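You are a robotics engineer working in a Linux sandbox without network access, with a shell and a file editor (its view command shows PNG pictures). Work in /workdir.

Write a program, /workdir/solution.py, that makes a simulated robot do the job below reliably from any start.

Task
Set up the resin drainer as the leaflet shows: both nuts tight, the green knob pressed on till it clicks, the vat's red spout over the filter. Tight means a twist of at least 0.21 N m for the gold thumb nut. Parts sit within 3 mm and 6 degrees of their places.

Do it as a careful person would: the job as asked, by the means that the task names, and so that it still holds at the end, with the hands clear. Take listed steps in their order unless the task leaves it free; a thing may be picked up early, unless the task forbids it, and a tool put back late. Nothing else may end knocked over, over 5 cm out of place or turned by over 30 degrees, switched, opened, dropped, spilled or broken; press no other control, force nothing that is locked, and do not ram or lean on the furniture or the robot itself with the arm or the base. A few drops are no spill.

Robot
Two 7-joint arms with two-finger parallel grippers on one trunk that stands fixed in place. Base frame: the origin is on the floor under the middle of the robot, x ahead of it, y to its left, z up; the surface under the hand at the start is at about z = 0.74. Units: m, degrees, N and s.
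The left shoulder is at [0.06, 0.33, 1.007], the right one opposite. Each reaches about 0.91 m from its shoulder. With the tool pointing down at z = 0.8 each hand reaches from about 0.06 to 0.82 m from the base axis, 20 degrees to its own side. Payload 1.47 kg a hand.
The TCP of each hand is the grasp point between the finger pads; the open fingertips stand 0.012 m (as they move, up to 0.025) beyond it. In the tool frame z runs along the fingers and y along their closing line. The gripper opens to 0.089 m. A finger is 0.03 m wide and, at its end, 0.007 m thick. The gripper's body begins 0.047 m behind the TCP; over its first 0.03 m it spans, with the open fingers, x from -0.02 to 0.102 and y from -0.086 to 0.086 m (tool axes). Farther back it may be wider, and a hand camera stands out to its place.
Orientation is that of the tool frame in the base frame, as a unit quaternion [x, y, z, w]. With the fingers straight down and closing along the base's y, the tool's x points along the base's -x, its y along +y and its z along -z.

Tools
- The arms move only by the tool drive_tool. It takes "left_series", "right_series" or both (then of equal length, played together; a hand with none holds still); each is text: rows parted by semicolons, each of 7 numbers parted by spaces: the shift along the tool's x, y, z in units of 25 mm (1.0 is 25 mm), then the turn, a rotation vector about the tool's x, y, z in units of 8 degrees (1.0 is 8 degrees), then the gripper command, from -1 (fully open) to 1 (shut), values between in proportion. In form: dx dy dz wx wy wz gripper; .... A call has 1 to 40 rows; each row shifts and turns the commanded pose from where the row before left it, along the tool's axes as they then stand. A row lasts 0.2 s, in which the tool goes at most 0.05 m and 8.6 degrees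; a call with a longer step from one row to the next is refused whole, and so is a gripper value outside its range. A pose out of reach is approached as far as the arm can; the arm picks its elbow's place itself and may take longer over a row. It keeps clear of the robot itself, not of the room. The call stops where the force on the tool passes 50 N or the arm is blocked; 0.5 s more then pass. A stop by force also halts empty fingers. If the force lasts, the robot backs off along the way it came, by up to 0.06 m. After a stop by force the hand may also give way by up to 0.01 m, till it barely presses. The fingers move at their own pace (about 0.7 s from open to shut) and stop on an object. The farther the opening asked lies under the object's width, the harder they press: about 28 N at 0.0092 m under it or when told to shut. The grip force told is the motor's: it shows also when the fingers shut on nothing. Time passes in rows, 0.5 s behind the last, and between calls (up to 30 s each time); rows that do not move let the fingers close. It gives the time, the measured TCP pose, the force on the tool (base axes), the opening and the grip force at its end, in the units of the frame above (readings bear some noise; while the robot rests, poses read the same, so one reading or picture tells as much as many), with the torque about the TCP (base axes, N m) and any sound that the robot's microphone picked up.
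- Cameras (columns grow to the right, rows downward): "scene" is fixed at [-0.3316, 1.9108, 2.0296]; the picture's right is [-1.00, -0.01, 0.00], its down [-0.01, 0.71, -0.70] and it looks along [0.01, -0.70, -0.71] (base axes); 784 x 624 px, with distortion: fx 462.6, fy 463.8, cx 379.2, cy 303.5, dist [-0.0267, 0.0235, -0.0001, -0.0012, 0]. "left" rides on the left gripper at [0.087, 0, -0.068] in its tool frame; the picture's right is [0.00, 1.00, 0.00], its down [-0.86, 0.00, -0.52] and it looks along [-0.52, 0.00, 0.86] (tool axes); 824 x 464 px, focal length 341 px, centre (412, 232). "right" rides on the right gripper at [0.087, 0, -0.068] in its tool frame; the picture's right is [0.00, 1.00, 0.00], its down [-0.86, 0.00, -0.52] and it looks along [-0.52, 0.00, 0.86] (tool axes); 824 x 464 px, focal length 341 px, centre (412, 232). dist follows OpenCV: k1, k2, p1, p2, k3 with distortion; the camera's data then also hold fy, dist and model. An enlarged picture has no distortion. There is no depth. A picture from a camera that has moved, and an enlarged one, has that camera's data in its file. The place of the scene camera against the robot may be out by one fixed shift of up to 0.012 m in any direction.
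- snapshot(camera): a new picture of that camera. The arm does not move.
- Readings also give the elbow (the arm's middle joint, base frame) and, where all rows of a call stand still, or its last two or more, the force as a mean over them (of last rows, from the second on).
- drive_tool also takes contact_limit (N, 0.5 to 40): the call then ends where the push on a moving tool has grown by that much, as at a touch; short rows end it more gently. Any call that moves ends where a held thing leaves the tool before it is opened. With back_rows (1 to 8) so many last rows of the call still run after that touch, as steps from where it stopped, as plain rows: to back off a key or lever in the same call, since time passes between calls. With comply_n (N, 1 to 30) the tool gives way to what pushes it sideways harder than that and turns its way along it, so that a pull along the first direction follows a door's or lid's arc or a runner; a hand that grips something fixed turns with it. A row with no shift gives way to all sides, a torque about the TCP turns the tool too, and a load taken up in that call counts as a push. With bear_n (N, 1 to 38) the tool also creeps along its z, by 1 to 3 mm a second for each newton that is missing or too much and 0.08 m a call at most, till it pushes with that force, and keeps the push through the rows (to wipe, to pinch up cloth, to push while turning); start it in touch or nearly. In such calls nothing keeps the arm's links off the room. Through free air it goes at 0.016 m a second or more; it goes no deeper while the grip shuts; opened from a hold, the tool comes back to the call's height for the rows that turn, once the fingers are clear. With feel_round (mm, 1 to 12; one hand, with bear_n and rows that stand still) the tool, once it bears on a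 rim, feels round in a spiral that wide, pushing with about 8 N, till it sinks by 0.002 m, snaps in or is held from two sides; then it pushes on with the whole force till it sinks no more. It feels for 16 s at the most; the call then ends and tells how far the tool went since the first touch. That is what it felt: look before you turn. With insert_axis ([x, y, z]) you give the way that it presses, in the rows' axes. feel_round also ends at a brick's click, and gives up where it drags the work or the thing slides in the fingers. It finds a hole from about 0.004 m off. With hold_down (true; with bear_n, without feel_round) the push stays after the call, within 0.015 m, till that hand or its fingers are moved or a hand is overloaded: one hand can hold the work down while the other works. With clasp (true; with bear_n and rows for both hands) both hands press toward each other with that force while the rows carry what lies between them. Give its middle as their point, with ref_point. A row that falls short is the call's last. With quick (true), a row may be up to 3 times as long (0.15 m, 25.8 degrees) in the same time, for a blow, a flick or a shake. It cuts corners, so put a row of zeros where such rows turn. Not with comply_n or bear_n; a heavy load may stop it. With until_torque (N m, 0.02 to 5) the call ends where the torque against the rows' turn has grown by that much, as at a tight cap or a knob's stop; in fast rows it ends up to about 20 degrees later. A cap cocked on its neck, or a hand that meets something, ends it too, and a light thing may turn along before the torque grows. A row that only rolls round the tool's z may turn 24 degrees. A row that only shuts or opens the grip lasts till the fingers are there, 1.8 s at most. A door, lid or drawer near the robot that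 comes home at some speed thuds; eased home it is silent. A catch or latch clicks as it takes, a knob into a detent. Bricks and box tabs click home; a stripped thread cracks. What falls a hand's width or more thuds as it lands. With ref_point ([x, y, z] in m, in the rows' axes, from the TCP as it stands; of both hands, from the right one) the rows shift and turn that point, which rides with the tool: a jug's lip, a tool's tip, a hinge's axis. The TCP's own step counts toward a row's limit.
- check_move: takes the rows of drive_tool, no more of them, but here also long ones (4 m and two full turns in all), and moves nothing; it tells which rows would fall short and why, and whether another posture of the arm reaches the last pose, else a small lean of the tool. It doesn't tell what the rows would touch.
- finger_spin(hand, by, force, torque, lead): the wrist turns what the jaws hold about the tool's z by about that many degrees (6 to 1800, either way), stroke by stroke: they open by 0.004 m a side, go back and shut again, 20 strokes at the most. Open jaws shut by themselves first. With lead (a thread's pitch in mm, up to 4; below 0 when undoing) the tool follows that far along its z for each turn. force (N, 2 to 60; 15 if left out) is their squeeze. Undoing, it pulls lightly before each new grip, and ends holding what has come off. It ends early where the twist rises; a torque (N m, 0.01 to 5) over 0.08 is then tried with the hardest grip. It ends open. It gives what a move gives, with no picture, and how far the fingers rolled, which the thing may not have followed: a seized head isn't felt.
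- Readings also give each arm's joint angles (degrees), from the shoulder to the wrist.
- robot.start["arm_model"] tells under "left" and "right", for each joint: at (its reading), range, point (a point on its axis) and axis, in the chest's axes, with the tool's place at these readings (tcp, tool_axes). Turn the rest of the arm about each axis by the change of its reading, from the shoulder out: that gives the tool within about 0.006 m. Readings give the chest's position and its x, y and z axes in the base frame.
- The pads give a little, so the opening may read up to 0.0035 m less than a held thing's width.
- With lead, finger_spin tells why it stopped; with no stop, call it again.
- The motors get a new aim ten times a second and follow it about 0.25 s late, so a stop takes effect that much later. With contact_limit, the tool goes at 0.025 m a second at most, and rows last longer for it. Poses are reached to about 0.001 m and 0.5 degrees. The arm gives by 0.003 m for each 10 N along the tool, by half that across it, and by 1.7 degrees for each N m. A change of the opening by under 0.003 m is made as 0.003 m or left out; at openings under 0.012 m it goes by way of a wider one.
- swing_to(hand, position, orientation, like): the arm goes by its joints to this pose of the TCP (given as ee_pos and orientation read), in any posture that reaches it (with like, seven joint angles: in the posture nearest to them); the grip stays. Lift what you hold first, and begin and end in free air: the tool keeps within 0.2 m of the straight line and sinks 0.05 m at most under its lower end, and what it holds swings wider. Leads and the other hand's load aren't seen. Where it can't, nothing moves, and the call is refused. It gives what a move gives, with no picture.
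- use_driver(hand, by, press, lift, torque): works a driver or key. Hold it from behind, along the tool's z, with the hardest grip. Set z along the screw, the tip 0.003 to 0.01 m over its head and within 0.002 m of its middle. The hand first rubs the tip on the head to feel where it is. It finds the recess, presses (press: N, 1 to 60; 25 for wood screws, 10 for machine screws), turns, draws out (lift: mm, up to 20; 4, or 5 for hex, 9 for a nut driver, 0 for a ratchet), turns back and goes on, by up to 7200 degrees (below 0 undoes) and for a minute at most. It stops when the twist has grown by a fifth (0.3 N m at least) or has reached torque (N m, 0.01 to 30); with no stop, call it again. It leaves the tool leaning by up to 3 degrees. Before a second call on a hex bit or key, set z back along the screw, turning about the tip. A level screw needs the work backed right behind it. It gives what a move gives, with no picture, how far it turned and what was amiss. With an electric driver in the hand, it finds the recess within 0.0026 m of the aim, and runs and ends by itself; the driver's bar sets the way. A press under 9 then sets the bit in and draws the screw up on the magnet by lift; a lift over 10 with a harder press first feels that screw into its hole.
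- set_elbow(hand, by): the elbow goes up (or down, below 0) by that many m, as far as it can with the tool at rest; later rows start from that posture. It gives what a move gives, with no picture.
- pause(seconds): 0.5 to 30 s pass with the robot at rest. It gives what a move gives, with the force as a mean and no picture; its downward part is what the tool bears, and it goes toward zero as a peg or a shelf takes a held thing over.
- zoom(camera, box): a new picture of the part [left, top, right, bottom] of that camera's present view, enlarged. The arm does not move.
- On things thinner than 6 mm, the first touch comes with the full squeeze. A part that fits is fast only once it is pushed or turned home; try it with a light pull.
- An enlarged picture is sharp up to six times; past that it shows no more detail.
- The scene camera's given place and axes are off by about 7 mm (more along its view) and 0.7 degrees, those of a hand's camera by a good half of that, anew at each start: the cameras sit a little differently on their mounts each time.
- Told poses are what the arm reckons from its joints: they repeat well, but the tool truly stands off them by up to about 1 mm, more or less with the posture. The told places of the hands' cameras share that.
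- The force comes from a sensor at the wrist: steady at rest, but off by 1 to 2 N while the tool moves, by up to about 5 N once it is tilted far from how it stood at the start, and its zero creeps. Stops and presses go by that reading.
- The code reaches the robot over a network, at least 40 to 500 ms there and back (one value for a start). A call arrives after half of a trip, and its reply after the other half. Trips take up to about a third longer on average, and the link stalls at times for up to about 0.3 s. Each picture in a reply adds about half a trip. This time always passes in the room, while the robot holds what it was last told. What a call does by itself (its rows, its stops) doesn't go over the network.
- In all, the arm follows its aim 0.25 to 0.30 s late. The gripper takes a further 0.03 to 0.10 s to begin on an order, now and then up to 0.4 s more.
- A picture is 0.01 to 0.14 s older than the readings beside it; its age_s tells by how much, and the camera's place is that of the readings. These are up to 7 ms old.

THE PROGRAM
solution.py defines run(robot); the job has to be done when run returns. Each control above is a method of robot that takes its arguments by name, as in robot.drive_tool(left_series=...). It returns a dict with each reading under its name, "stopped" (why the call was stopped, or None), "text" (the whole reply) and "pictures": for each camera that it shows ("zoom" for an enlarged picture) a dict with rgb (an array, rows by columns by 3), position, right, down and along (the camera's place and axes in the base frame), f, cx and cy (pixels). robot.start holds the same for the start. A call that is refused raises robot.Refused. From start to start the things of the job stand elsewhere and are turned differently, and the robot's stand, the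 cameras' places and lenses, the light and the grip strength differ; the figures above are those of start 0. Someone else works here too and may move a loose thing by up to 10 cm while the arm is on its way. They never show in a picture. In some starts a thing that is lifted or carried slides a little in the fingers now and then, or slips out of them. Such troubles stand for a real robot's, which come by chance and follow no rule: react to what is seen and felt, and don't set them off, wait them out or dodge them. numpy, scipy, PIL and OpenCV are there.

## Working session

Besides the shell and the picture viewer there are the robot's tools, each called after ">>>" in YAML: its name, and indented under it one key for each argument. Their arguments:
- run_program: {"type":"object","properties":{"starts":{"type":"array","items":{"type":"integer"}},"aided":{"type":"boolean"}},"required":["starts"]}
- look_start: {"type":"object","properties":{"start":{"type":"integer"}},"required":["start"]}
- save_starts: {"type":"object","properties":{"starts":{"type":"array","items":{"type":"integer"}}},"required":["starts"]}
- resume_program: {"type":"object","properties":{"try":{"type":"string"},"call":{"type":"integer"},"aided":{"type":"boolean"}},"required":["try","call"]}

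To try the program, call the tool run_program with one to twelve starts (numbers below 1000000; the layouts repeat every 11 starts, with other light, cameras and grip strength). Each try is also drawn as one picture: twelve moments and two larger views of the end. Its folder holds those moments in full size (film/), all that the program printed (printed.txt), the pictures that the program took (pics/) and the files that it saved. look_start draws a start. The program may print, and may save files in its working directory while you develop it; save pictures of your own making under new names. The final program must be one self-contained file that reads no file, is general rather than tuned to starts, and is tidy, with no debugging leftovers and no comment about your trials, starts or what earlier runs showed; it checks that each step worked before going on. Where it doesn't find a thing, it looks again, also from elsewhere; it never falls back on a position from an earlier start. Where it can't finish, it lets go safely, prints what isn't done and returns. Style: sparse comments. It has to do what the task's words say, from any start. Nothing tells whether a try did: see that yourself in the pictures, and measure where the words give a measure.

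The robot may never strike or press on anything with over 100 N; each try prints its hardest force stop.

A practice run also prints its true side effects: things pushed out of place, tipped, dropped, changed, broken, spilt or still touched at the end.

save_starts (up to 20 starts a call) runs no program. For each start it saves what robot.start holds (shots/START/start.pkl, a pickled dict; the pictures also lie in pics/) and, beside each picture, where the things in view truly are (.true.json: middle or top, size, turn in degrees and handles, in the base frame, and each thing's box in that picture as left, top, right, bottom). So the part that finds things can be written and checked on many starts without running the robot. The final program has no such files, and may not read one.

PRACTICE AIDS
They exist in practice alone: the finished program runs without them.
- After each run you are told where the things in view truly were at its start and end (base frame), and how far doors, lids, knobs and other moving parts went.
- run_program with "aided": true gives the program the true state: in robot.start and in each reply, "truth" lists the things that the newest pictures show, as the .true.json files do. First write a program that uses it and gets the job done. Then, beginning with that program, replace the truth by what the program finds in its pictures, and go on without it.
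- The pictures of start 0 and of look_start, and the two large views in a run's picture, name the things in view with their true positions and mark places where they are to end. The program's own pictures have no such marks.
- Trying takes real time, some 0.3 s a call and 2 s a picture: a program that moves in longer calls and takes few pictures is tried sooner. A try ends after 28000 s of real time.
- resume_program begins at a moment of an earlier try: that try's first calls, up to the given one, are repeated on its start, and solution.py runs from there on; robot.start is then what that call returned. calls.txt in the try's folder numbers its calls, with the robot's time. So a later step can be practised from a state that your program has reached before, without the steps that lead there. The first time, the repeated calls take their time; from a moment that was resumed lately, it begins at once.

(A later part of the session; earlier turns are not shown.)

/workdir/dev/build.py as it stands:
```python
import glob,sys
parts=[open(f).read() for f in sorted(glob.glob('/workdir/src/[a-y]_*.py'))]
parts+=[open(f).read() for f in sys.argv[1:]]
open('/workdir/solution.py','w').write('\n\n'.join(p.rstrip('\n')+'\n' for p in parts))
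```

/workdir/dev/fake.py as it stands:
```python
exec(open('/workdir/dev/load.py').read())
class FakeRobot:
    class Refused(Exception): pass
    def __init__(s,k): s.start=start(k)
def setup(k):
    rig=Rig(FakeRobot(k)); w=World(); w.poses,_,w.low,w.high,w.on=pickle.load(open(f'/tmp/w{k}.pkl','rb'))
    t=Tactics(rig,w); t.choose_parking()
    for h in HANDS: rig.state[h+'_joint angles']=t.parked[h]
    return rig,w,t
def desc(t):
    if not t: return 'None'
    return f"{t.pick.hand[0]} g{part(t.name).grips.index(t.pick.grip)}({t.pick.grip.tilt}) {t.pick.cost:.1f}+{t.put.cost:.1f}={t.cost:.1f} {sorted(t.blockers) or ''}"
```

```bash
cd /workdir && cat src/l_worker.py
```

```text
# ---------------------------------------------------------------- looking, taking and putting

SURVEY = (("left", (0.44, 0.36, 1.10), (0,), -15), ("right", (0.40, -0.25, 1.10), (0,), -15),
          ("right", (0.60, -0.38, 1.10), (90, -90), -25), ("right", (0.74, -0.17, 1.11), (180,), -35),
          ("right", (0.36, -0.33, 1.12), (120, 150, 180, 210, 240), 0), ("left", (0.60, 0.10, 1.10), (90, -90), -25),
          ("left", (0.77, 0.30, 1.10), (180,), -38))
HOPS = [(0, 0), (0, 0)] + [(r * np.cos(a), r * np.sin(a)) for r, turn in ((0.0012, 0), (0.0024, 0.8))
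                           for a in turn + np.pi * np.array([0, 1, 0.5, 1.5])]


class Hold:
    """A part in a hand: its pose in the tool frame, and where it came from."""

    def __init__(self, name, hand, grip, pose, opening, origin, carrier):
        self.name, self.hand, self.grip, self.pose = name, hand, grip, pose
        self.opening, self.origin, self.carrier = opening, origin, carrier


class Worker:
    def __init__(self, robot):
        self.rig, self.world, self.held = Rig(robot), World(), None
        self.tactics, self.sweeps = Tactics(self.rig, self.world), 0

    def travel(self, hand, joints, opening=None, park=True):
        rig = self.rig
        if park:
            self.park(other(hand))
        if opening is not None and opening < rig.asked[hand]:
            rig.jaws(hand, opening)
        load = skin_balls(self.held.name, self.held.pose) if self.held and self.held.hand == hand else None
        route = Planner(rig, hand, self.world.room(), self.world.poses).route(joints, rig.opening(hand), load)
        if route is None:
            raise Trouble(f"there is no free route for the {hand} arm")
        for posture in route:
            rig.swing(hand, posture)
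            self.feel()
        if opening is not None and opening > rig.asked[hand]:
            rig.jaws(hand, opening)

    def park(self, hand):
        parked = self.tactics.parked.get(hand)
        if parked is not None and np.abs(self.rig.joints(hand) - parked)[:6].max() > 8:
            parked[6] = np.clip(self.rig.joints(hand)[6], parked[6] - 20, parked[6] + 20).clip(-150, 150)
            self.travel(hand, parked, park=False)

    def sweep(self):
        """Pictures of the whole bench from above, from other places each time."""
        views, rng = [], np.random.default_rng(self.sweeps)
        spread, self.sweeps = min(self.sweeps, 1), self.sweeps + 1
        for hand, place, yaws, pitch in SURVEY:
            place, yaws = place + spread * rng.uniform(-0.07, 0.05, 3) * [1, 1, 0], np.add(yaws, spread * rng.uniform(-35, 35))
            planner = Planner(self.rig, hand, self.world.room(), self.world.poses, self.tactics.parked.get(other(hand)))
            way = planner.way(shift(*place) @ hand_down(yaws, pitch), Stroke(), Stroke())
            if way:
                try:
                    self.travel(hand, way.joints, WIDEST)
                except Trouble as trouble:
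                    print(trouble)
                views.append(self.rig.snapshot(hand))
        return views

    def survey(self):
        first = [self.rig.view(hand, self.rig.state["pictures"][hand]) for hand in HANDS]
        self.world.survey(first + self.sweep())
        self.tactics.choose_parking()

    def search(self, name):
        """Look for a missing thing: round where it was from several sides, then everywhere."""
        near, views = self.world.lost[name], []
        for _ in range(3 if near is not None else 0):
            way = self.tactics.viewpoint(np.array([*near[:2], BENCH + 0.03]), [view.camera[:3, 3] for view in views])
            if way:
                self.travel(way.hand, way.joints)
                views.append(self.rig.snapshot(way.hand))
                if self.world.find(name, views, near, 0.85 if len(views) == 1 else 0.65):
                    return
        if not self.world.find(name, views + self.sweep(), enough=0.5):
            raise Trouble(f"the {kind(name)} is nowhere to be seen")

    def picture(self, hand, close=None):
        """A picture with the held part fitted in it; an enlarged one round close, if that is given."""
        rig = self.rig
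        if close is None:
            view = rig.snapshot(hand)
        else:
            view = rig.zoom(hand, close, 0.045)
        if self.held:
            self.fit_held(view)
            view.screens.append((part(self.held.name).mesh, view.tool @ self.held.pose))
        return view

    def fit_held(self, view):
        """Follow the part in the fingers, where it may have slid or turned."""
        held, others = self.held, self.world.bodies()
        still, slid = (fit(Guess(held.name, view.tool @ held.pose, slack, view.tool @ shift(0, 0, 0.012)), [view], others)
                       for slack in ((0.7, 0.3, 0.25, 0.4, 1.0, 0.4), (4, 0.5, 5, 0.5, 6, 0.5)))
        best = slid if slid.support(still) > max(still.support(slid) + 0.25, 0.5) else still
        held.pose = inverse(view.tool) @ best.pose

    def look(self, hand, *names, around=False):
        """Bring the named things up to date, and with around also the others that are in view."""
        world, view = self.world, self.picture(hand)
        changed = []
        for name in dict.fromkeys([*names, *(world.poses if around else ())]):
            if name not in world.poses or name == "leaflet" or (name in world.placed and name not in names):
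                continue
            before = world.poses[name]
            close = np.linalg.norm(middle(name, before) - view.tool[:3, 3]) < 0.15 + part(name).mesh.radius
            there = world.refit(name, [view]) if close or name in names else None
            if name not in world.placed and (there is False and name in names or not there and world.gone(name, [view])):
                world.follow(name, [view])
                changed.append(name)
        if changed:
            raise Moved(f"the {kind(changed[0])} is not where it was")
        return view

    def feel(self):
        """Check that the held part is still between the fingers."""
        held = self.held
        if held and self.rig.opening(held.hand) < held.opening - max(0.006, 0.2 * held.opening):
            self.held = None
            self.world.lose(held.name, self.rig.tool(held.hand) @ held.pose)
            raise Moved(f"the {kind(held.name)} has slipped out of the fingers")

    def reach(self, name, way):
        """Bring the open fingers round a part, aiming anew from each picture."""
        rig, world, hand = self.rig, self.world, way.hand
        offset = inverse(world.poses[name]) @ way.pose
        self.travel(hand, way.joints, way.come.opening)
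        start = rig.tool(hand)
        try:
            for share in (0.4, 0.0):
                self.look(hand, name, around=share > 0)
                goal = way.come.poses(world.poses[name] @ offset, share)
                if rig.drive(hand, goal, speed=0.025, contact_limit=6)["stopped"]:
                    world.follow(name, [self.picture(hand)])
                    raise Trouble(f"the fingers met something on their way to the {kind(name)}")
            self.look(hand, name)
            if apart(rig.tool(hand), world.poses[name] @ offset) > 0.0018:
                rig.drive(hand, world.poses[name] @ offset, speed=0.02, contact_limit=6)
        except Trouble:
            rig.drive(hand, start, contact_limit=15)
            raise
        return start

    def pick(self, name, way):
        rig, world, hand, grip = self.rig, self.world, way.hand, way.grip
        start = self.reach(name, way)
        rig.jaws(hand, max(0.0, grip.width - 0.015))
        if not -0.004 - 0.004 * (name == "roll") < rig.opening(hand) - grip.width < 0.003:
            rig.jaws(hand, grip.wide)
            rig.drive(hand, start, contact_limit=15)
            world.follow(name, [self.picture(hand)])
            raise Trouble(f"the fingers did not close properly on the {kind(name)}")
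        tool, carrier = rig.tool(hand), world.on.get(name)
        origin = world.take(name)
        in_hand = inverse(tool) @ origin
        self.held = Hold(name, hand, grip, centred(name, in_hand, grip), rig.opening(hand), origin, carrier)
        self.picture(hand)
        rig.drive(hand, way.go.poses(tool, 1), speed=0.04)
        self.feel()

    def height(self, goal):
        """How far the held part is above a goal."""
        return (self.rig.tool(self.held.hand) @ self.held.pose)[2, 3] - goal[2, 3]

    def carry(self, goal, **options):
        """Move the held part straight to a pose."""
        stopped = self.rig.drive(self.held.hand, goal @ inverse(self.held.pose), **options)["stopped"]
        self.feel()
        return stopped

    def lower(self, goal, depth, limit=5):
        """Down past the rim and on till the part rests. Tells how far above the goal it is then."""
        if not (depth and self.carry(shift(0, 0, depth - 0.005) @ goal, speed=0.008, contact_limit=limit)):
            if self.height(goal) < 0.016 or not self.carry(shift(0, 0, 0.006) @ goal, speed=0.02, contact_limit=limit):
                self.carry(shift(0, 0, -0.003 - 0.0006 * limit) @ goal, speed=0.012, contact_limit=limit)
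        return self.height(goal)

    def hover(self, goals, depth):
        """Bring the held part over one of the goals. Tells the way and which goal it is."""
        held = self.held
        way = self.tactics.put(self.tactics.planner(held.hand), held.name, held.pose, held.grip, goals, depth)
        if not way:
            raise Trouble(f"the {kind(held.name)} can't be put there as it is held")
        self.travel(held.hand, way.joints)
        return way

    def release(self, way):
        held, rig = self.held, self.rig
        self.world.poses[held.name] = rig.tool(held.hand) @ held.pose
        self.held = None
        rig.jaws(held.hand, held.grip.loose)
        rig.drive(held.hand, way.go.poses(rig.tool(held.hand), 1), speed=0.06)

    def set_down(self, goals, depth=0.0):
        """Put the held part on the bench, or back into the block."""
        held, world = self.held, self.world
        way = self.hover(goals, depth)
        goal = goals[way.index]
        self.look(held.hand, around=True)
        self.carry(shift(0, 0, depth + 0.005) @ goal, speed=0.025, contact_limit=5)
        if self.lower(goal, depth) > 0.005:
            self.carry(shift(0, 0, depth + HOVER) @ goal, speed=0.04)
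            raise Trouble(f"the {kind(held.name)} met something as it was set down")
        self.release(way)
        world.poses[held.name], world.on[held.name] = goal, "block" if depth else None
        self.look(held.hand, held.name)

    def put_away(self):
        """Free the hand after a mishap."""
        held, world = self.held, self.world
        options = [(alike(held.name, held.origin), SEATS[held.name].depth)] * (held.carrier == "block")
        near = self.rig.tool(held.hand)[:3, 3]
        options += [(self.tactics.resting(held.name, spot, rest), 0.0)
                    for rest in part(held.name).rests[held.name == "scraper":] for spot in self.tactics.spots(held.name, near)]
        for goals, depth in options:
            if self.tactics.put(self.tactics.planner(held.hand), held.name, held.pose, held.grip, goals, depth):
                return self.set_down(goals, depth)
        raise Trouble(f"there is no place to set the {kind(held.name)} down")

    def insert(self):
        """Put the held part into its seat, and let go only once it is all the way in."""
        held, world = self.held, self.world
        name, hand = held.name, held.hand
        depth = SEATS[name].depth - THREAD * (kind(name) == "nut")
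        way = self.hover(alike(name, world.entry(name)), depth)
        for hop in HOPS:
            self.look(hand, *world.under(name), around=True)
            for _ in range(3):
                before = alike(name, world.entry(name))[way.index] @ inverse(held.pose)
                self.carry(shift(*hop, depth + 0.005) @ before @ held.pose, speed=0.025, contact_limit=5)
                self.look_closely(depth)
                goal = shift(*hop, 0) @ alike(name, world.entry(name))[way.index]
                off = (self.rig.tool(hand) @ held.pose - goal)[:2, 3]
                if np.linalg.norm(off) < 0.0015:
                    break
                self.carry(shift(0, 0, depth + 0.012) @ goal, speed=0.04)
            self.carry(shift(0, 0, depth + 0.003) @ goal, speed=0.025)
            height = self.lower(goal, depth)
            if SEATED < height < depth - 0.003:
                height = self.lower(goal, 0, 11)
            if height < SEATED:
                break
            self.carry(shift(0, 0, depth + HOVER) @ goal, speed=0.03)
        else:
            raise Trouble(f"the {kind(name)} does not go into its place")
        if name == "vat":
            self.carry(self.rig.tool(hand) @ held.pose @ mm(0, -7), speed=0.008, contact_limit=2.5)
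        self.release(way)
        world.placed.add(name)
        world.on[name] = SEATS[name].parent
        self.confirm(hand, name)

    def look_closely(self, depth):
        """An enlarged picture of the part's lower end and of what it goes into."""
        held, world = self.held, self.world
        if held.name in ("cradle", "vat"):
            return self.look(held.hand, *world.under(held.name))
        view = self.picture(held.hand, world.entry(held.name)[:3, 3] + Z * depth)
        world.refit(world.under(held.name)[-1], [view], (1, 1, 0, 0, 0, 0.1))

    def confirm(self, hand, name):
        """See that a part which was let go sits where it belongs."""
        world = self.world
        view = self.look(hand, *world.under(name))
        if world.refit(name, [view], (2, 2, 2, 1.5, 1.5, 2)) is False or not world.sits(name):
            world.lose(name, world.poses[name])
            raise Trouble(f"the {kind(name)} does not sit right")


def centred(name, in_hand, grip):
    """The part's pose in the tool frame once the pads have squared and centred it."""
    ideal = inverse(alike(name, np.eye(4)) @ grip.pose)
    ideal = ideal[np.argmax([np.trace(pose[:3, :3].T @ in_hand[:3, :3]) for pose in ideal])]
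    pads = np.array([0, 0, fingertip(grip.width) - 0.012])
    x, _, z = apply(in_hand @ inverse(ideal), pads[None])[0]
    about_y = np.degrees(turn_between(np.eye(4), in_hand @ inverse(ideal))[1])
    return shift(x, 0, z) @ rot_y(about_y) @ shift(*-pads) @ ideal
```

```bash
cd /workdir && cat src/i_fit.py src/j_world.py
```

```text
# ---------------------------------------------------------------- fitting shapes to pictures

UNITS = np.array([0.001] * 3 + [np.pi / 180] * 3)


class Guess:
    """A thing's pose and its slack: mm along, then degrees about, the axes of a frame."""

    def __init__(self, name, pose, slack, about=None):
        self.name, self.part, self.pose = name, part(name), pose
        about = shift(*pose[:3, 3]) if about is None else about
        self.origin, self.moved = about[:3, 3].copy(), np.zeros(6)
        self.basis = np.kron(np.eye(2), about[:3, :3]) * slack * UNITS
        if self.part.round:
            axis = pose[:3, 2]
            if np.linalg.norm(np.cross(axis, self.origin - pose[:3, 3])) < 0.005:
                self.basis[3:] -= np.outer(axis, axis) @ self.basis[3:]
        self.outlines, self.doubt = [], np.eye(6)

    def nudge(self, step):
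        move = self.basis @ step
        self.pose = shift(*self.origin) @ twist(move) @ shift(*-self.origin) @ self.pose
        self.origin, self.moved = self.origin + move[:3], self.moved + step

    def trace(self, views, others):
        outlines = (Outline(view, self.part.mesh, self.pose, others) for view in views if view.faces(self.part.mesh, self.pose))
        self.outlines = [outline for outline in outlines if len(outline.local) >= 8]

    def search(self):
        """Try a grid over the three freedoms that show most, and go to where the edges lie best."""
        if not self.outlines:
            return
        lever = np.hstack([np.ones(3), np.full(3, 0.7 * self.part.mesh.radius)])
        for outline in self.outlines:
            outline.scan(self.pose, 3 * np.linalg.norm(self.basis * lever[:, None], 2))
        slopes = [outline.jacobian(self.origin) @ self.basis for outline in self.outlines]
        stacked = np.concatenate(slopes)
        gains, ways = np.linalg.svd(stacked / np.sqrt(len(stacked)), full_matrices=False)[1:]
        pitch = max(1.0, (np.prod(np.maximum(5 * gains[:3], 1.5)) / 6000) ** (1 / 3))
        ticks = [np.arange(-int(2.5 * gain / pitch), int(2.5 * gain / pitch) + 1) * pitch / max(gain, 1e-6)
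                 for gain in gains[:3]]
        steps = np.stack(np.meshgrid(*ticks), -1).reshape(-1, 3) @ ways[:3]
        total, skip = np.zeros(len(steps)), len(stacked) // 900 + 1
        for outline, slope in zip(self.outlines, slopes):
            merit = cv2.GaussianBlur(outline.merit()[::skip], (9, 1), 0.6 * pitch)
            at = np.clip(steps @ slope[::skip].T + outline.pixels + 0.5, 0, 2 * outline.pixels).astype(np.int32)
            total += merit[np.arange(len(merit)), at].sum(1)
        self.nudge(steps[(total * skip / len(stacked) - 0.004 * ((steps + self.moved) ** 2).sum(1)).argmax()])

    def support(self, rival=None):
        """The share of the visible outline that lies on edges; with a rival, only where the two differ."""
        hits = [np.zeros(0 if rival is None else 3)]
        for outline in self.outlines:
            outline.scan(self.pose, 0.002)
            offset, weight = outline.nearest()
            near = 1.0 + 0.0006 * outline.scale
            counts = near > 0
            if rival:
                counts = np.abs(((apply(rival.pose, outline.local) - outline.world) * outline.slope).sum(1)) > 1.3 * near
            hits.append((weight * (np.abs(offset) < near))[counts])
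        hits = np.concatenate(hits)
        return hits.sum() / max(len(hits), 1)

    def error(self, point):
        """How far a point of the thing may still be off, in m."""
        arm = apply(self.pose, np.array([point]))[0] - self.origin
        moves = self.basis[:3] + np.cross(self.basis[3:].T, arm).T
        return np.sqrt(np.trace(moves @ self.doubt @ moves.T))


def settle(guesses, reaches, lenses=()):
    """Least squares on the edges, for the guesses and for the mounts of the lenses."""
    mount_slack = np.array([4, 4, 4, 0.5, 0.5, 0.5]) * UNITS
    size = 6 * (len(guesses) + len(lenses))
    for reach in reaches:
        rows, offsets, weights, noises = [np.zeros((0, size))], [[]], [[]], [[]]
        for k, guess in enumerate(guesses):
            for outline in guess.outlines:
                outline.scan(guess.pose, reach)
                offset, weight = outline.nearest()
                row = np.zeros((len(offset), size // 6, 6))
                row[:, k] = outline.jacobian(guess.origin) @ guess.basis
                if outline.view.lens in lenses:
                    camera = outline.view.camera
                    row[:, len(guesses) + lenses.index(outline.view.lens)] = (
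                        -outline.jacobian(camera[:3, 3]) @ np.kron(np.eye(2), camera[:3, :3]) * mount_slack)
                rows.append(row.reshape(-1, size))
                offsets.append(offset)
                weights.append(weight * min(0.5, np.sqrt(12 / len(offset))))
                noises.append(np.hypot(0.4, max(0.0003, reach / 8) * outline.scale))
        rows, offsets, weights, noises = (np.concatenate(v) for v in (rows, offsets, weights, noises))
        rows, offsets = rows / noises[:, None], offsets / noises
        moved = np.concatenate([guess.moved for guess in guesses] + [
            np.concatenate([lens.mount[:3, 3], turn_between(np.eye(4), lens.mount)]) / mount_slack for lens in lenses])
        step = np.zeros(size)
        for _ in range(4):
            weighted = rows.T * (weights / (1 + (offsets - rows @ step) ** 2 / 3) ** 1.5)
            doubt = np.linalg.inv(weighted @ rows + np.eye(size))
            step = doubt @ (weighted @ offsets - moved)
        for k, guess in enumerate(guesses):
            guess.nudge(step[6 * k:6 * k + 6])
            guess.doubt = doubt[6 * k:6 * k + 6, 6 * k:6 * k + 6]
        for lens, change in zip(lenses, step.reshape(-1, 6)[len(guesses):]):
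            lens.mount = lens.mount @ twist(change * mount_slack)


def fit(guess, views, others, first=0.002):
    guess.trace(views, others)
    guess.search()
    guess.trace(views, others)
    settle([guess], (first, 0.002, 0.0015))
    return guess


def tint(name, pose, views, others):
    """Of the thing's visible surface: the shares in its own colours and in the bench's, and its size in points."""
    thing, own, bench = part(name), [], []
    for view in views:
        points = apply(pose, thing.skin[((view.eye(pose) - thing.skin) * thing.facing).sum(1) > 0.3 * np.linalg.norm(view.eye(pose))])
        uv, depth = view.project(points)
        uv = uv[view.inside(uv, 1) & (depth > 0.03) & ~view.hidden(points, others)]
        where = tuple(uv.round().astype(int).T[::-1])
        own.append(view.colour(thing.colours, where))
        bench.append(view.colour(("bench",), where))
    own, bench = np.concatenate(own), np.concatenate(bench)
    return (own.mean(), bench.mean(), len(own)) if len(own) else (0.0, 0.0, 0)


def spout_shows(pose, views, others):
    """Whether there is red where the vat, lying so, has its spout: from 0 to 1."""
    points = apply(pose, SPOUT + np.mgrid[-0.009:0.009:5j, -0.003:0.003:3j, 0:0:1j].reshape(3, -1).T)
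    red = [0.0]
    for view in views:
        uv = view.project(points)[0]
        uv = uv[view.inside(uv, 1) & ~view.hidden(points, others + [(PARTS["vat"].mesh, pose)])]
        if len(uv) > 5:
            red.append(view.colour(("red", "pink", "orange"), tuple(uv.round().astype(int).T[::-1])).mean())
    return min(1.0, 2 * max(red))


# ---------------------------------------------------------------- finding things by their colour

CORNER, CELL, CELLS = np.array([0.1, -0.9]), 0.005, (210, 360)


class Ballot:
    """The pictures' votes on where in space a colour is, known things left out."""

    def __init__(self, views, colours, known):
        self.views, self.sheets = views, []
        for view in views:
            valid = 1 - view.cover(view.screens, view.arm)
            for name, pose in known.items():
                if view.faces(part(name).mesh, pose):
                    cover = view.cover([(part(name).mesh, pose)])
                    valid *= 1 - cover * (1 if name == "leaflet" else view.colour(part(name).colours))
            vote = 0.65 * view.colour(colours) + 0.35 * (1 - view.colour(("bench",))) * (colours != ("bench",))
            self.sheets.append(np.dstack([vote * valid, valid]))

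    def level(self, z):
        votes = sum(view.plan(sheet, z, CORNER, CELL, CELLS) for view, sheet in zip(self.views, self.sheets))
        return (votes[..., 0] / (votes[..., 1] + 0.4)).astype(np.float32)

    def candidates(self, name, rest, allowed, count):
        """The places where the thing's shape, resting so, holds most votes: (score, pose)."""
        thing = part(name)
        points = apply(rest, thing.mesh.points)
        low, high = points[:, 2].min(), points[:, 2].max()
        layers = int(np.clip((high - low) / 0.012, 2, 5))
        heights = low + (np.arange(layers) + 0.5) / layers * (high - low)
        half = int(np.hypot(*points[:, :2].T).max() / CELL) + 5
        grid = np.mgrid[-half:half + 1, -half:half + 1].reshape(2, -1).T * CELL
        solid = Obstacle(thing.solids, rest)
        gaps = np.array([solid.gaps(np.column_stack([grid, np.full(len(grid), z), np.zeros(len(grid))])[:, None])
                         for z in heights]).reshape(layers, 2 * half + 1, -1)
        body = (gaps < 0.001).astype(np.float32)
        around = cv2.floodFill((gaps.min(0) < 0.004).astype(np.uint8), None, (0, 0), 2)[1] == 2
        halo = around & (gaps.min(0) < 0.018)
        kernels = (body / body.sum() - halo / halo.sum() / layers).astype(np.float32)
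        levels = [self.level(BENCH + z) for z in heights]
        upright = abs(rest[2, 2]) > 0.999
        yaws = [0] if thing.round and upright else np.arange(0, 360, 7.5 if half > 20 else 15)
        scores = np.array([allowed * sum(
            cv2.filter2D(level, -1, cv2.warpAffine(kernel, cv2.getRotationMatrix2D((half, half), yaw, 1), kernel.shape))
            for level, kernel in zip(levels, kernels)) for yaw in yaws])
        found = []
        for _ in range(count):
            k, i, j = np.unravel_index(scores.argmax(), scores.shape)
            found.append((scores[k, i, j], shift(*CORNER + np.array([i, j]) * CELL, BENCH) @ rot_z(yaws[k]) @ rest))
            near = max(4, half // 3)
            scores[np.abs(wrap(np.array(yaws) - yaws[k])) < 50, max(i - near, 0):i + near, max(j - near, 0):j + near] = 0
        return found
# ---------------------------------------------------------------- what stands where

SEARCH_ORDER = ("leaflet", "cradle", "base", "block", "vat", "post1", "post2", "scraper", "funnel", "knob", "cap",
                "filter", "spindle", "roll", "bottle", "nut1", "nut2")
IN_BLOCK = {"post": [mm(*at, 6) for at in BLOCK_HOLES], "scraper": [mm(104, -26, 6)]}


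class World:
    """poses: the things that are not in a hand. on: what carries them. lost: where a missing thing last was."""

    def __init__(self):
        self.poses, self.on, self.lost, self.placed = {}, {}, {}, set()
        self.low, self.high = np.array([0.22, -0.55]), np.array([1.015, 0.5])

    def room(self):
        """The bench, the walls behind and beside it, and space for what is not found yet."""
        solids = [box(840, 1700, 700, 740, (620, 0)), box(100, 2000, 0, 2000, (self.high[0] * 1000 + 50, 0)),
                  box(2000, 100, 0, 2000, (600, self.low[1] * 1000 - 50))]
        if "leaflet" not in self.poses:
            solids.append(box(300, 800, 700, 1020, (900, -400)))
        if not self.poses:
            solids.append(box(820, 1500, 700, 950, (620, 0)))
        return solids

    def bodies(self, *without):
        return [(part(name).mesh, pose) for name, pose in self.poses.items() if name not in without]

    def loose(self):
        return [name for name in self.poses if name in SEATS and name not in self.placed]

    def seat(self, name):
        parent = SEATS[name].parent
        return (self.poses[parent] if parent in self.placed or parent == "base" else self.seat(parent)) @ SEATS[name].at

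    def entry(self, name):
        """The pose to lower a part to, so that it meets the mouth of its seat."""
        seat, depth = self.seat(name), SEATS[name].depth
        if name == "vat":
            return seat @ mm(0, 3.5)
        if name == "cradle":
            a, b = (apply(self.poses[post], STUD[None])[0] for post in ("post1", "post2"))
            return shift(*(a + b)[:2] / 2, seat[2, 3]) @ rot_z(np.degrees(np.arctan2(*(b - a)[1::-1])))
        if kind(name) == "nut":
            return shift(*apply(self.poses["post" + name[-1]], STUD[None])[0, :2], seat[2, 3] + THREAD)
        return shift(*(seat @ shift(0, 0, depth))[:2, 3], seat[2, 3]) @ rot_z(heading(self.poses["base"]))

    def under(self, name):
        """What a part rests on, from the base up."""
        if name == "base":
            return []
        posts = ["post1", "post2"] if name == "cradle" else ["post" + name[-1]] if kind(name) == "nut" else []
        return self.under(SEATS[name].parent)[:1 if kind(name) in ("nut", "vat") else 3] + [SEATS[name].parent] + posts

    def sits(self, name):
        off = inverse(self.seat(name)) @ self.poses[name]
        highest = 0.0035 + THREAD * (kind(name) == "nut")
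        return np.linalg.norm(off[:2, 3]) < 0.005 and -0.004 < off[2, 3] < highest and lean(off) < 6

    def move(self, name, pose):
        change = pose @ inverse(self.poses[name])
        for rider in [rider for rider, carrier in self.on.items() if carrier == name]:
            self.move(rider, change @ self.poses[rider])
        self.poses[name] = pose

    def take(self, name):
        self.on.pop(name, None)
        self.placed.discard(name)
        return self.poses.pop(name, None)

    def lose(self, name, pose):
        for rider in [rider for rider, carrier in self.on.items() if carrier == name]:
            self.lose(rider, self.poses[rider])
        self.take(name)
        self.lost[name] = middle(name, pose)

    def swap(self, a, b):
        for table in (self.poses, self.on, self.lost):
            table.update({{a: b, b: a}[name]: table.pop(name) for name in {a, b} if name in table})

    def measure_bench(self, views):
        green = cv2.morphologyEx((Ballot(views, ("bench",), {}).level(BENCH) > 0.3).astype(np.uint8),
                                 cv2.MORPH_OPEN, np.ones((3, 3), np.uint8))
        labels, stats = cv2.connectedComponentsWithStats(green)[1:3]
        top = labels == 1 + stats[1:, cv2.CC_STAT_AREA].argmax()
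        rows, columns = np.flatnonzero(top.sum(1) > 30), np.flatnonzero(top.sum(0) > 30)
        self.low, self.high = (CORNER + np.array([rows[k], columns[k]]) * CELL for k in (0, -1))

    def judge(self, guess, views):
        """How well the fitted thing explains the pictures: about 1 if it is there, under 0.5 if not."""
        others = self.bodies(guess.name)
        own, bench, seen = tint(guess.name, guess.pose, views, others)
        if kind(guess.name) == "post":
            return guess.support() + 0.2 * (1 - bench)
        score = (guess.support() + 0.2) * min(1.0, 0.3 + 1.4 * own) * (1 - bench) * min(1.0, seen / 12)
        return score * (0.75 + 0.25 * spout_shows(guess.pose, views, others)) if guess.name == "vat" else score

    def overlaps(self, name, pose):
        balls = skin_balls(name, pose)[:, None]
        return any((Obstacle(part(known).solids, at).gaps(balls) < -0.005).mean() > 0.1 for known, at in self.poses.items())

    def taken(self, name, pose):
        return any(kind(known) == kind(name) and apart(at, pose) < 0.015 for known, at in self.poses.items())

    def find(self, name, views, near=None, enough=0.6):
        """Look for a thing anywhere on the bench, or within 0.14 m of near. Notes its pose if it is found."""
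        self.take(name)
        thing, others = part(name), self.bodies()
        cells = CORNER + np.stack(np.mgrid[:CELLS[0], :CELLS[1]], -1) * CELL
        allowed = ((cells > self.low + 0.01) & (cells < self.high - 0.01)).all(2)
        if near is not None:
            allowed &= np.linalg.norm(cells - near[:2], axis=2) < 0.14

        def guesses():
            parent = SEATS[name].parent if name in SEATS else None
            if self.lost.get(name) is not None and (parent in self.placed or parent == "base" and parent in self.poses):
                seat = self.entry(name) if kind(name) == "nut" else self.seat(name)
                yield parent, 0.0, [Guess(name, seat, (2, 2, 2, 1.5, 1.5, 2), seat)]
            if kind(name) in IN_BLOCK and "block" in self.poses:
                places = [self.poses["block"] @ at for at in IN_BLOCK[kind(name)]]
                yield "block", 0.0, [Guess(name, pose, (1.5, 1.5, 0, 1.5, 1.5, 2), pose) for pose in places]
            ballot, slack = Ballot(views, thing.colours, self.poses), max(6, 90 * thing.mesh.radius)
            for k, rest in enumerate(thing.rests):
                places = [pose for score, pose in ballot.candidates(name, rest, allowed, 8) if score > 0.1]
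                if name == "vat":
                    places = [pose @ rot_z(turn) for pose in places[:3] for turn in (0, 180)]
                yield None, 0.06 * (k > 0), [
                    Guess(name, pose, (slack, slack, 0, 0, 0, 4), shift(*middle(name, pose))) for pose in places]

        best, found = enough, None
        for carrier, handicap, group in guesses():
            for guess in group:
                if best < 0.97 and (carrier or not self.overlaps(name, guess.pose)):
                    score = self.judge(fit(guess, views, others, 0.004), views) - handicap
                    if score > best and not (carrier and self.taken(name, guess.pose)):
                        best, found = score, (guess.pose, carrier)
            if best > 0.85:
                break
        if found:
            self.poses[name], self.on[name] = found
            self.lost.pop(name, None)
            if found[1] not in (None, "block") and self.sits(name):
                self.placed.add(name)
        return best * bool(found)

    def follow(self, name, views):
        """Find a thing that has left its place, or note it as lost."""
        old = self.poses[name]
        if self.find(name, views, middle(name, old), 0.8):
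            new, self.poses[name] = self.poses[name], old
            self.move(name, new)
        else:
            self.lose(name, old)

    def refit(self, name, views, slack=None):
        """Fit a known thing anew. Tells whether it is still there, or None if too little of it shows."""
        pose, others = self.poses[name], self.bodies(name)
        if name in self.placed:
            pose = pose if slack or kind(name) in ("nut", "knob") else self.seat(name)
            guess = Guess(name, pose, slack or SEATS[name].play, pose)
        elif self.on.get(name) == "block":
            guess = Guess(name, pose, slack or (1, 1, 0, 1, 1, 1.5), pose)
        else:
            turn = min(4.0, 0.15 / part(name).mesh.radius)
            guess = Guess(name, pose, slack or (2.5, 2.5, 0, 0, 0, turn), shift(*middle(name, pose)))
        fit(guess, views, others)
        own, bench, seen = tint(name, guess.pose, views, others)
        if sum(len(outline.local) for outline in guess.outlines) < 25:
            return None
        support = guess.support()
        there = support > 0.33 and (seen < 8 or kind(name) == "post" or (bench < 0.35 and own > 0.25))
        if there:
            self.move(name, guess.pose)
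        return there

    def gone(self, name, views):
        """Whether bare bench shows where the thing should be."""
        bench, seen = tint(name, self.poses[name], views, self.bodies(name))[1:]
        return kind(name) != "post" and seen >= 15 and bench > 0.5

    @staticmethod
    def finger_guess(views):
        """The open fingers, which stand out where the brightest of several pictures is taken."""
        first, brightest = views[0], np.max([view.rgb for view in views], axis=(0, 3))
        dark = np.percentile(brightest[380:], 15)
        flat = np.clip((brightest - dark) * 2 + 120, 120, 220).astype(np.uint8)
        view = View(dict(first.picture, rgb=np.dstack([flat] * 3)), first.lens, first.tool, WIDEST, first.arm[:0])
        view.screens = []
        for slack in (6, 3, 0.5):
            guess = fit(Guess("fingers", view.tool, (slack, slack, slack, 0, 0, 0), view.tool), [view], [], 0.003)
            view.lens.mount = inverse(view.told) @ view.tool @ inverse(guess.pose) @ view.camera
        guess = Guess("fingers", view.tool, (0.15, 0.15, 0.15, 0, 0, 0), view.tool)
        guess.trace([view], [])
        return guess

    def calibrate(self, views, fingers, names):
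        """Fit a camera's mount to its own fingers and to the things that it saw from several sides."""
        guesses = [Guess(name, self.poses[name], (4, 4, 0, 0, 0, 2)) for name in names]
        for reaches in ((0.005, 0.004, 0.003), (0.002, 0.002, 0.0015)):
            for guess in guesses:
                guess.trace(views, self.bodies(guess.name))
            settle(guesses + [fingers], reaches, [views[0].lens])

    def survey(self, views):
        groups = [[view for view in views if view.lens is lens] for lens in {view.lens: 0 for view in views}]
        fingers = [self.finger_guess(group) for group in groups]
        self.measure_bench(views)
        for names, enough in ((SEARCH_ORDER[:5], 0.3), (SEARCH_ORDER, 0.6)):
            for name in names:
                self.find(name, views, enough=0.3 if name == "leaflet" else enough)
            for group, guess in zip(groups, fingers):
                self.calibrate(group, guess, [name for name in SEARCH_ORDER[1:5] if name in self.poses])
        self.lost = {name: None for name in SEARCH_ORDER[1:] if name not in self.poses}
```

```bash
cd /workdir && cat src/k_tactics.py dev/debug.py; cat dev/ed.py
```

```text
# ---------------------------------------------------------------- which hand, which grip, by way of where

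STEPS = (("cap", "scraper"), ("bottle", "spindle"), ("funnel", "roll"), ("filter", "knob"), ("post1", "post2"),
         ("cradle",), ("nut1", "nut2"), ("vat",))
ORDER = [name for step in STEPS for name in step]
HOVER, SEATED = 0.018, 0.0028
YAWS = np.arange(0, 360, 15.0)


class Transfer:
    """One hand takes a part by one grip and brings it to a goal."""

    def __init__(self, name, pick, put, goal, cost):
        self.name, self.pick, self.put, self.goal, self.cost = name, pick, put, goal, cost
        self.blockers = pick.blockers | put.blockers


def cheapest(options):
    return min((option for option in options if option), key=lambda option: option.cost, default=None)


class Tactics:
    def __init__(self, rig, world):
        self.rig, self.world, self.shunned, self.parked = rig, world, {}, {}

    def planner(self, hand, poses=None):
        poses = self.world.poses if poses is None else poses
        return Planner(self.rig, hand, self.world.room(), poses, self.parked.get(other(hand)))

    def choose_parking(self):
        for hand, side in zip(HANDS, (1, -1)):
            poses = np.concatenate([shift(x, side * y, 1.16) @ hand_down(YAWS) for x, y in ((0.27, 0.4), (0.33, 0.34))])
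            way = self.planner(hand).way(poses, Stroke(), Stroke(), travel=0.2, costs=np.repeat([0, 0.6], len(YAWS)))
            self.parked[hand] = way.joints if way else self.rig.joints(hand)

    def pick(self, planner, name, pose, grip, movable=()):
        load, touched = skin_balls(name, inverse(grip.pose)), planner.touching(name, pose, 0.002)
        lift = Stroke(Z * max(0.05, HOVER + SEATS[name].depth * (SEATS[name].parent in touched)), 0, grip.width, load)
        way = None
        for come in (Stroke(back=0.07, opening=grip.wide), Stroke(Z * 0.065, 0.015, grip.wide, cost=0.3)):
            if not way or way.cost > 1.5:
                way = cheapest([way, planner.way(alike(name, pose) @ grip.pose, come, lift, name, touched, movable)])
        if way:
            way.grip = grip
            way.cost += grip.cost + self.shunned.get((kind(name), planner.hand, grip), 0)
        return way

    def put(self, planner, name, in_hand, grip, goals, depth, movable=()):
        come, way = Stroke(Z * (depth + HOVER), 0, grip.width, skin_balls(name, in_hand)), None
        touched = planner.touching(name, goals[0], 0.004) if depth else []
        for go in (Stroke(back=0.06, opening=grip.loose), Stroke(Z * 0.055, 0.005, grip.loose, cost=0.3)):
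            if not way or way.cost > 1.5:
                way = cheapest([way, planner.way(goals @ inverse(in_hand), come, go, None, touched, movable)])
        return way

    def transfer(self, name, poses, goals, depth, movable, picks=None, limit=np.inf):
        """The cheapest transfer of a part, among things that stand at poses, to one of the goals."""
        picks, best = {} if picks is None else picks, None
        rest = {known: pose for known, pose in poses.items() if known != name}
        planners = {hand: (self.planner(hand, poses), self.planner(hand, rest)) for hand in HANDS}
        for grip in sorted(part(name).grips, key=lambda grip: grip.cost):
            for hand, (before, after) in planners.items():
                if grip.cost + 0.4 > limit:
                    return best
                if (hand, grip) not in picks:
                    picks[hand, grip] = self.pick(before, name, poses[name], grip, movable)
                pick = picks[hand, grip]
                if pick and pick.cost + 0.2 < limit:
                    after.now = pick.joints
                    put = self.put(after, name, inverse(grip.pose), grip, goals, depth, movable)
                    if put and pick.cost + put.cost < limit:
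                        best = Transfer(name, pick, put, goals[put.index], pick.cost + put.cost)
                        limit = best.cost
        return best

    def future(self, name):
        """How things will stand when it is the part's turn, and which of them will still be loose."""
        before = [earlier for earlier in ORDER[:ORDER.index(name)] if earlier not in self.world.placed]
        poses = {**self.world.poses, **{earlier: self.world.seat(earlier) for earlier in before}}
        return poses, [loose for loose in self.world.loose() if loose not in before and loose != name]

    def to_seat(self, name, pose=None, limit=np.inf):
        poses, movable = self.future(name)
        poses[name] = poses[name] if pose is None else pose
        return self.transfer(name, poses, alike(name, self.world.seat(name)), SEATS[name].depth, movable, None, limit)

    def reachable(self, name, poses, movable):
        planners = [self.planner(hand, poses) for hand in HANDS]
        movable = [loose for loose in movable if loose != name]
        return any(self.pick(planner, name, poses[name], grip, movable) for grip in part(name).grips for planner in planners)

    def press(self, top):
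        """A way to bring the tips of the shut fingers down on a point."""
        tilts = np.array(MILD)
        tips = [Grip(0, 0, tilt, beyond=15 / np.tan(np.radians(abs(tilt) or 90))).pose for tilt in tilts]
        poses = np.concatenate([shift(*top[:3, 3]) @ rot_z(YAWS) @ pose for pose in tips])
        stroke, costs = Stroke(Z * 0.04, 0.0, 0.0), np.repeat(np.abs(tilts) / 15, len(YAWS))
        return cheapest(self.planner(hand).way(poses, stroke, stroke, "knob", ["roll", "spindle"], costs=costs)
                        for hand in HANDS)

    def wrench(self, name):
        """A way to take hold of a nut, and the angle that the hand can then turn it clockwise."""
        seat, best = self.world.seat(name), (np.inf, None, 0)
        for grip in part(name).grips[:len(MILD)]:
            for hand in HANDS:
                if grip.cost + 0.8 < best[0]:
                    way, sweep = self.planner(hand, {**self.world.poses, name: seat}).sweep(shift(*seat[:3, 3]), grip, name)
                    if way and way.cost + grip.cost + 300 / sweep < best[0]:
                        way.grip, best = grip, (way.cost + grip.cost + 300 / sweep, way, sweep)
        return best[1:]

    def spots(self, name, near, count=7):
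        """Free places on the bench, best first."""
        world = self.world
        grid = np.mgrid[0.29:0.72:0.02, -0.44:0.45:0.02].reshape(2, -1).T
        gap = np.minimum(grid[:, 0] - world.low[0] + 0.04, grid[:, 1] - world.low[1] - 0.03)
        for known, pose in world.poses.items():
            if known != name:
                points = apply(pose, part(known).skin)
                room = np.linalg.norm(grid[:, None] - points[:, :2], axis=2) - 0.15 * (points[:, 2] - BENCH)
                gap = np.minimum(gap, room.min(1) - 0.03 * (known == "base"))
        gap -= 0.8 * part(name).mesh.radius
        score = np.minimum(gap, 0.08) - 0.1 * np.abs(grid[:, 0] - 0.42) - 0.04 * np.linalg.norm(grid - near[:2], axis=1)
        score[gap < 0.0] = -np.inf
        while count and np.isfinite(score.max()):
            spot, count = grid[score.argmax()], count - 1
            score[np.linalg.norm(grid - spot, axis=1) < 0.09] = -np.inf
            yield spot

    @staticmethod
    def resting(name, spot, rest):
        """The poses in which the part may lie so on that spot."""
        poses = shift(*spot, BENCH) @ rot_z(YAWS) @ shift(*-middle(name, rest)[:2]) @ rest
        return poses if abs(rest[2, 2]) > 0.99 else np.concatenate([alike(name, pose)[::2] for pose in poses[::2]])

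    def to_spot(self, name, fixed=(), limit=np.inf):
        """The cheapest transfer to a free place from which the part can go on to its seat."""
        world, picks, best, tried = self.world, {}, None, 0
        movable = [loose for loose in world.loose() if loose != name and loose not in fixed]
        for rest in part(name).rests[name == "scraper":]:
            for spot in self.spots(name, middle(name, world.poses[name])):
                first = self.transfer(name, world.poses, self.resting(name, spot, rest), 0, movable, picks, limit - 1)
                second = first and self.to_seat(name, first.goal, limit - first.cost)
                if second:
                    first.cost += second.cost
                    best, limit, tried = first, first.cost, tried + 1
                if tried >= 2 or (best and best.cost < 4):
                    return best
            if best:
                break
        return best

    def viewpoint(self, point, seen_from=(), distance=0.3, hands=HANDS):
        """A way to bring a camera to where it sees the point, from another side than before."""
        poses = np.concatenate([hand_down(YAWS[::2], pitch) for pitch in (10, -10, -25, -40, -55)])
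        poses = shift(*point) @ poses @ shift(*-(EYE + GAZE * distance))
        eyes = apply(poses, EYE[None])[:, 0]
        rays = point + (eyes - point)[:, None] * np.linspace(0.15, 1, 16)[:, None]
        rays = np.concatenate([rays, np.full(rays.shape[:2] + (1,), 0.004)], 2)
        costs = np.where(poses[:, 2, 3] < BENCH + 0.2, np.inf, 1.5 * (1 - unit(eyes - point)[:, 2]))
        for eye in seen_from:
            costs += 3 * np.maximum(0, unit(eyes - point) @ unit(eye - point) - 0.6)
        ways = []
        for hand in hands:
            planner = self.planner(hand)
            hidden = np.min(list(planner.gaps(rays, ["room"]).values()), axis=0, initial=1) < 0
            stay = Stroke(opening=self.rig.opening(hand))
            ways.append(planner.way(poses, stay, stay, costs=costs + 2 * hidden))
        return cheapest(ways)
import pickle, time, traceback, functools, json
np.set_printoptions(precision=2, suppress=True, linewidth=220)
LOG = open('log.txt', 'a'); D = dict(clock=0, n=0, pic=0, depth=0, job=None, truth=[], t0=time.time())
_print = print
def log(*a): _print(f"{D['clock']:6.1f}", ' ' * D['depth'], *a, file=LOG, flush=True)
def print(*a): log('PRINT', *a); _print(f"{D['clock']:.0f}", *a)
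NAMES = {'drainer base':'base','square post':'post','small brown bottle':'bottle','blue funnel':'funnel','pink filter':'filter','yellow cradle':'cradle','small black vat':'vat','orange scraper':'scraper','red bottle top':'cap','wooden spindle':'spindle','short paper roll':'roll','gold thumb nut':'nut','green knob':'knob','wooden parts block':'block','leaflet':'leaflet'}
def vs_truth(name, pose):
    p = apply(pose, part(name).mesh.points); c = middle(name, pose)
    ts = [t for t in D['truth'] if NAMES.get(t['name']) == kind(name)]
    if not ts: return ''
    t = min(ts, key=lambda t: np.linalg.norm(np.array(t['centre']) - c))
    return f"T{((c - t['centre']) * 1000).round(1)} tilt {lean(pose):.1f}/{t['tilt']}" + ('' if part(name).round else f" yaw {wrap(heading(pose) - t['yaw'], 360 / part(name).symmetry):.1f}")
def dd(a, b, name):
    return f"d{((middle(name, b) - middle(name, a)) * 1000).round(1)} {np.degrees(np.linalg.norm(turn_between(a, b))):.1f}deg"
_call = Rig.call
def call(self, name, **k):
    r = _call(self, name, **k); D['clock'] = r.get('clock', D['clock']); D['n'] += 1
    if 'truth' in r and r.get('pictures'): D['truth'] = r['truth']
    h = k.get('hand') or k.get('camera') or ('left' if 'left_series' in k else 'right')
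    if name not in ('snapshot', 'zoom'):
        rows = k.get(h + '_series', '').count(';') + 1; o = {a: b for a, b in k.items() if a in ('contact_limit', 'until_torque')}
        log(f"#{D['n']}", name[:5], h[0], rows if name == 'drive_tool' else '', o or '', 'p', (np.array(r[h + '_ee_pos']) * 1000).round(1), 'F', r[h + '_ft_force'], 'M', r[h + '_moment'], 'w', round(r[h + '_opening'] * 1000, 1), r[h + '_grasp_force'],
            'q', np.array(r[h + '_joint angles']).round().astype(int).tolist() if name == 'swing_to' or 'until_torque' in k else '', ('STOP ' + r['stopped'][:110]) if r.get('stopped') else '', ('HEARD ' + str(r['heard'])) if r.get('heard') else '')
    return r
Rig.call = call
_view = Rig.view
def view(self, hand, picture):
    v = _view(self, hand, picture); D['pic'] += 1; v.id, v.hand, v.opening, v.call = D['pic'], hand, self.opening(hand), D['n']; return v
Rig.view = view
def keep(v, tag):
    j = D['job']; bodies = j.world.bodies('leaflet') + v.screens[1:]
    im = np.clip(v.rgb * 1.25, 0, 255).astype('u1')
    for i, (m, p) in enumerate(bodies):
        if v.faces(m, p):
            o = Outline(v, m, p, bodies[:i] + bodies[i + 1:], 90)
            for u in v.project(apply(p, o.local))[0]: cv2.circle(im, (int(round(u[0])), int(round(u[1]))), 1, (255, 255, 0) if i >= len(j.world.bodies('leaflet')) else (0, 255, 255), -1)
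    cv2.imwrite(f'v{v.id:03d}_{tag}.jpg', im[..., ::-1], [1, 85])
    pickle.dump(dict(call=v.call, told=v.told, f=v.f, centre=v.centre, hand=v.hand, tool=v.tool, opening=v.opening, arm=v.arm, mount=v.lens.mount, green=v.lens.green, poses=dict(j.world.poses), placed=set(j.world.placed), on=dict(j.world.on), low=j.world.low, high=j.world.high,
                     held=j.held and (j.held.name, j.held.pose, part(j.held.name).grips.index(j.held.grip)), truth=D['truth'], joints={h: j.rig.joints(h) for h in HANDS}), open(f'v{v.id:03d}.pkl', 'wb'))
def trace(cls, name, before=None, after=None):
    f = getattr(cls, name)
    def g(self, *a, **k):
        if isinstance(self, Worker): D['job'] = self
        if before: log('>', name, before(self, *a, **k)); D['depth'] += 1
        t = time.process_time()
        try: r = f(self, *a, **k)
        finally:
            if before: D['depth'] -= 1
        if after:
            s = after(self, r, *a, **k)
            if s is not None: log('<', name, s, f'[{time.process_time() - t:.0f}s]' if time.process_time() - t > 2 else '')
        return r
    setattr(cls, name, g)
def desc(t): return 'None' if not t else f"{t.name} {t.pick.hand[0]} g{part(t.name).grips.index(t.pick.grip)}({t.pick.grip.tilt}) {t.pick.cost:.1f}+{t.put.cost:.1f}={t.cost:.1f} {sorted(t.blockers) or ''} to {t.goal[:2, 3].round(3)}"
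for n in ('install', 'set_aside', 'screw', 'search'): trace(Job, n, lambda s, name, *a, **k: '==== ' + name)
for n in ('press_knob', 'put_away', 'insert', 'set_down', 'finish', 'release'): trace(Job, n, lambda s, *a, **k: '==')
trace(Job, 'fetch', lambda s, t, *a: desc(t))
trace(Job, 'survey', lambda s: '', lambda s, r: (sorted(s.world.lost), [np.r_[l.mount[:3, 3] * 1000, np.degrees(turn_between(np.eye(4), l.mount))].round(1).tolist() for l in s.rig.lens.values()], s.world.low, s.world.high))
trace(Job, 'lower', None, lambda s, r, goal, *a: f"height {r * 1000:.1f} off {((s.rig.tool(s.held.hand) @ s.held.pose - goal)[:2, 3] * 1000).round(1)}")
trace(Job, 'tighten', None, lambda s, r, *a: r)
trace(Job, 'confirm', None, lambda s, r, hand, name: f"{name} seat {dd(s.world.seat(name), s.world.poses[name], name)}")
trace(Tactics, 'wrench', None, lambda s, r, name: r[0] and (r[0].hand, r[0].grip.tilt, r[1]))
trace(World, 'find', None, lambda s, r, name, *a, **k: f"{name} {r:.2f} " + (f"{middle(name, s.poses[name]).round(3)} on {s.on.get(name)} {vs_truth(name, s.poses[name])}" if name in s.poses else ''))
trace(Rig, 'circle', None, lambda s, r, h, c, *a, **k: f"{r[0]:.1f} {r[1]} twist {s.twist_about(h, c):.3f}")
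_sup = Guess.support; _tint = tint
def support(self, *a): r = _sup(self, *a); D.setdefault('sup', []).append(round(float(r), 2)); D['npts'] = sum(len(o.local) for o in self.outlines); return r
def tint(*a): D['tint'] = r = _tint(*a); return r
Guess.support = support
_refit = World.refit
def refit(self, name, views, slack=None):
    a = self.poses[name]; D['sup'] = []; r = _refit(self, name, views, slack)
    if r is not None or slack: log(' refit', f'v{views[0].id}', name, r, D['sup'], D.get('npts'), 'tint %.2f %.2f %d' % D['tint'], dd(a, self.poses[name], name), vs_truth(name, self.poses[name]))
    return r
World.refit = refit
_fh = Worker.fit_held
def fit_held(self, view):
    h = self.held; a = h.pose; D['sup'] = []; _fh(self, view)
    log(' held', f'v{view.id}', h.name, D['sup'], D.get('npts'), dd(a, h.pose, h.name), vs_truth(h.name, view.tool @ h.pose))
Worker.fit_held = fit_held
_pic = Worker.picture
def flush():
    if D.get('last'): keep(*D['last']); D['last'] = None
def picture(self, hand, close=None):
    flush(); v = _pic(self, hand, close); D['last'] = v, (self.held.name if self.held else 'look') + ('_z' if close is not None else ''); return v
Worker.picture = picture
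_call2 = Rig.call
def call2(self, name, **k):
    flush(); return _call2(self, name, **k)
Rig.call = call2
_run = run
def run(robot):
    try: _run(robot)
    except Exception:
        log(traceback.format_exc()); _print('CRASH', traceback.format_exc()[-300:])
    finally: log('real', round(time.time() - D['t0']), 'cpu', round(time.process_time()), 'calls', D['n'], 'pics', D['pic'])
def sub(f,a,b,n=1):
    import glob
    f=glob.glob(f'/workdir/src/{f}_*.py')[0]; s=open(f).read(); assert s.count(a)>=1,(f,a); open(f,'w').write(s.replace(a,b,n))
```

```bash
cd /workdir && export OMP_NUM_THREADS=1 && python3 dev/build.py dev/debug.py && (time python3 dev/t_sim.py 1 2>&1 | tail -8)
```

```text
871 the vat can't be taken where it seems to be; trying again
880 the vat can't be taken where it seems to be; trying again
886 the vat can't be taken where it seems to be; trying again
892 the vat can't be taken where it seems to be; trying again
898 the vat can't be taken where it seems to be; trying again
904 the vat can't be taken where it seems to be; trying again
910 the vat can't be taken where it seems to be; trying again
919 Not done: vat
real	2m12.633s
user	2m9.644s
sys	0m0.487s
```

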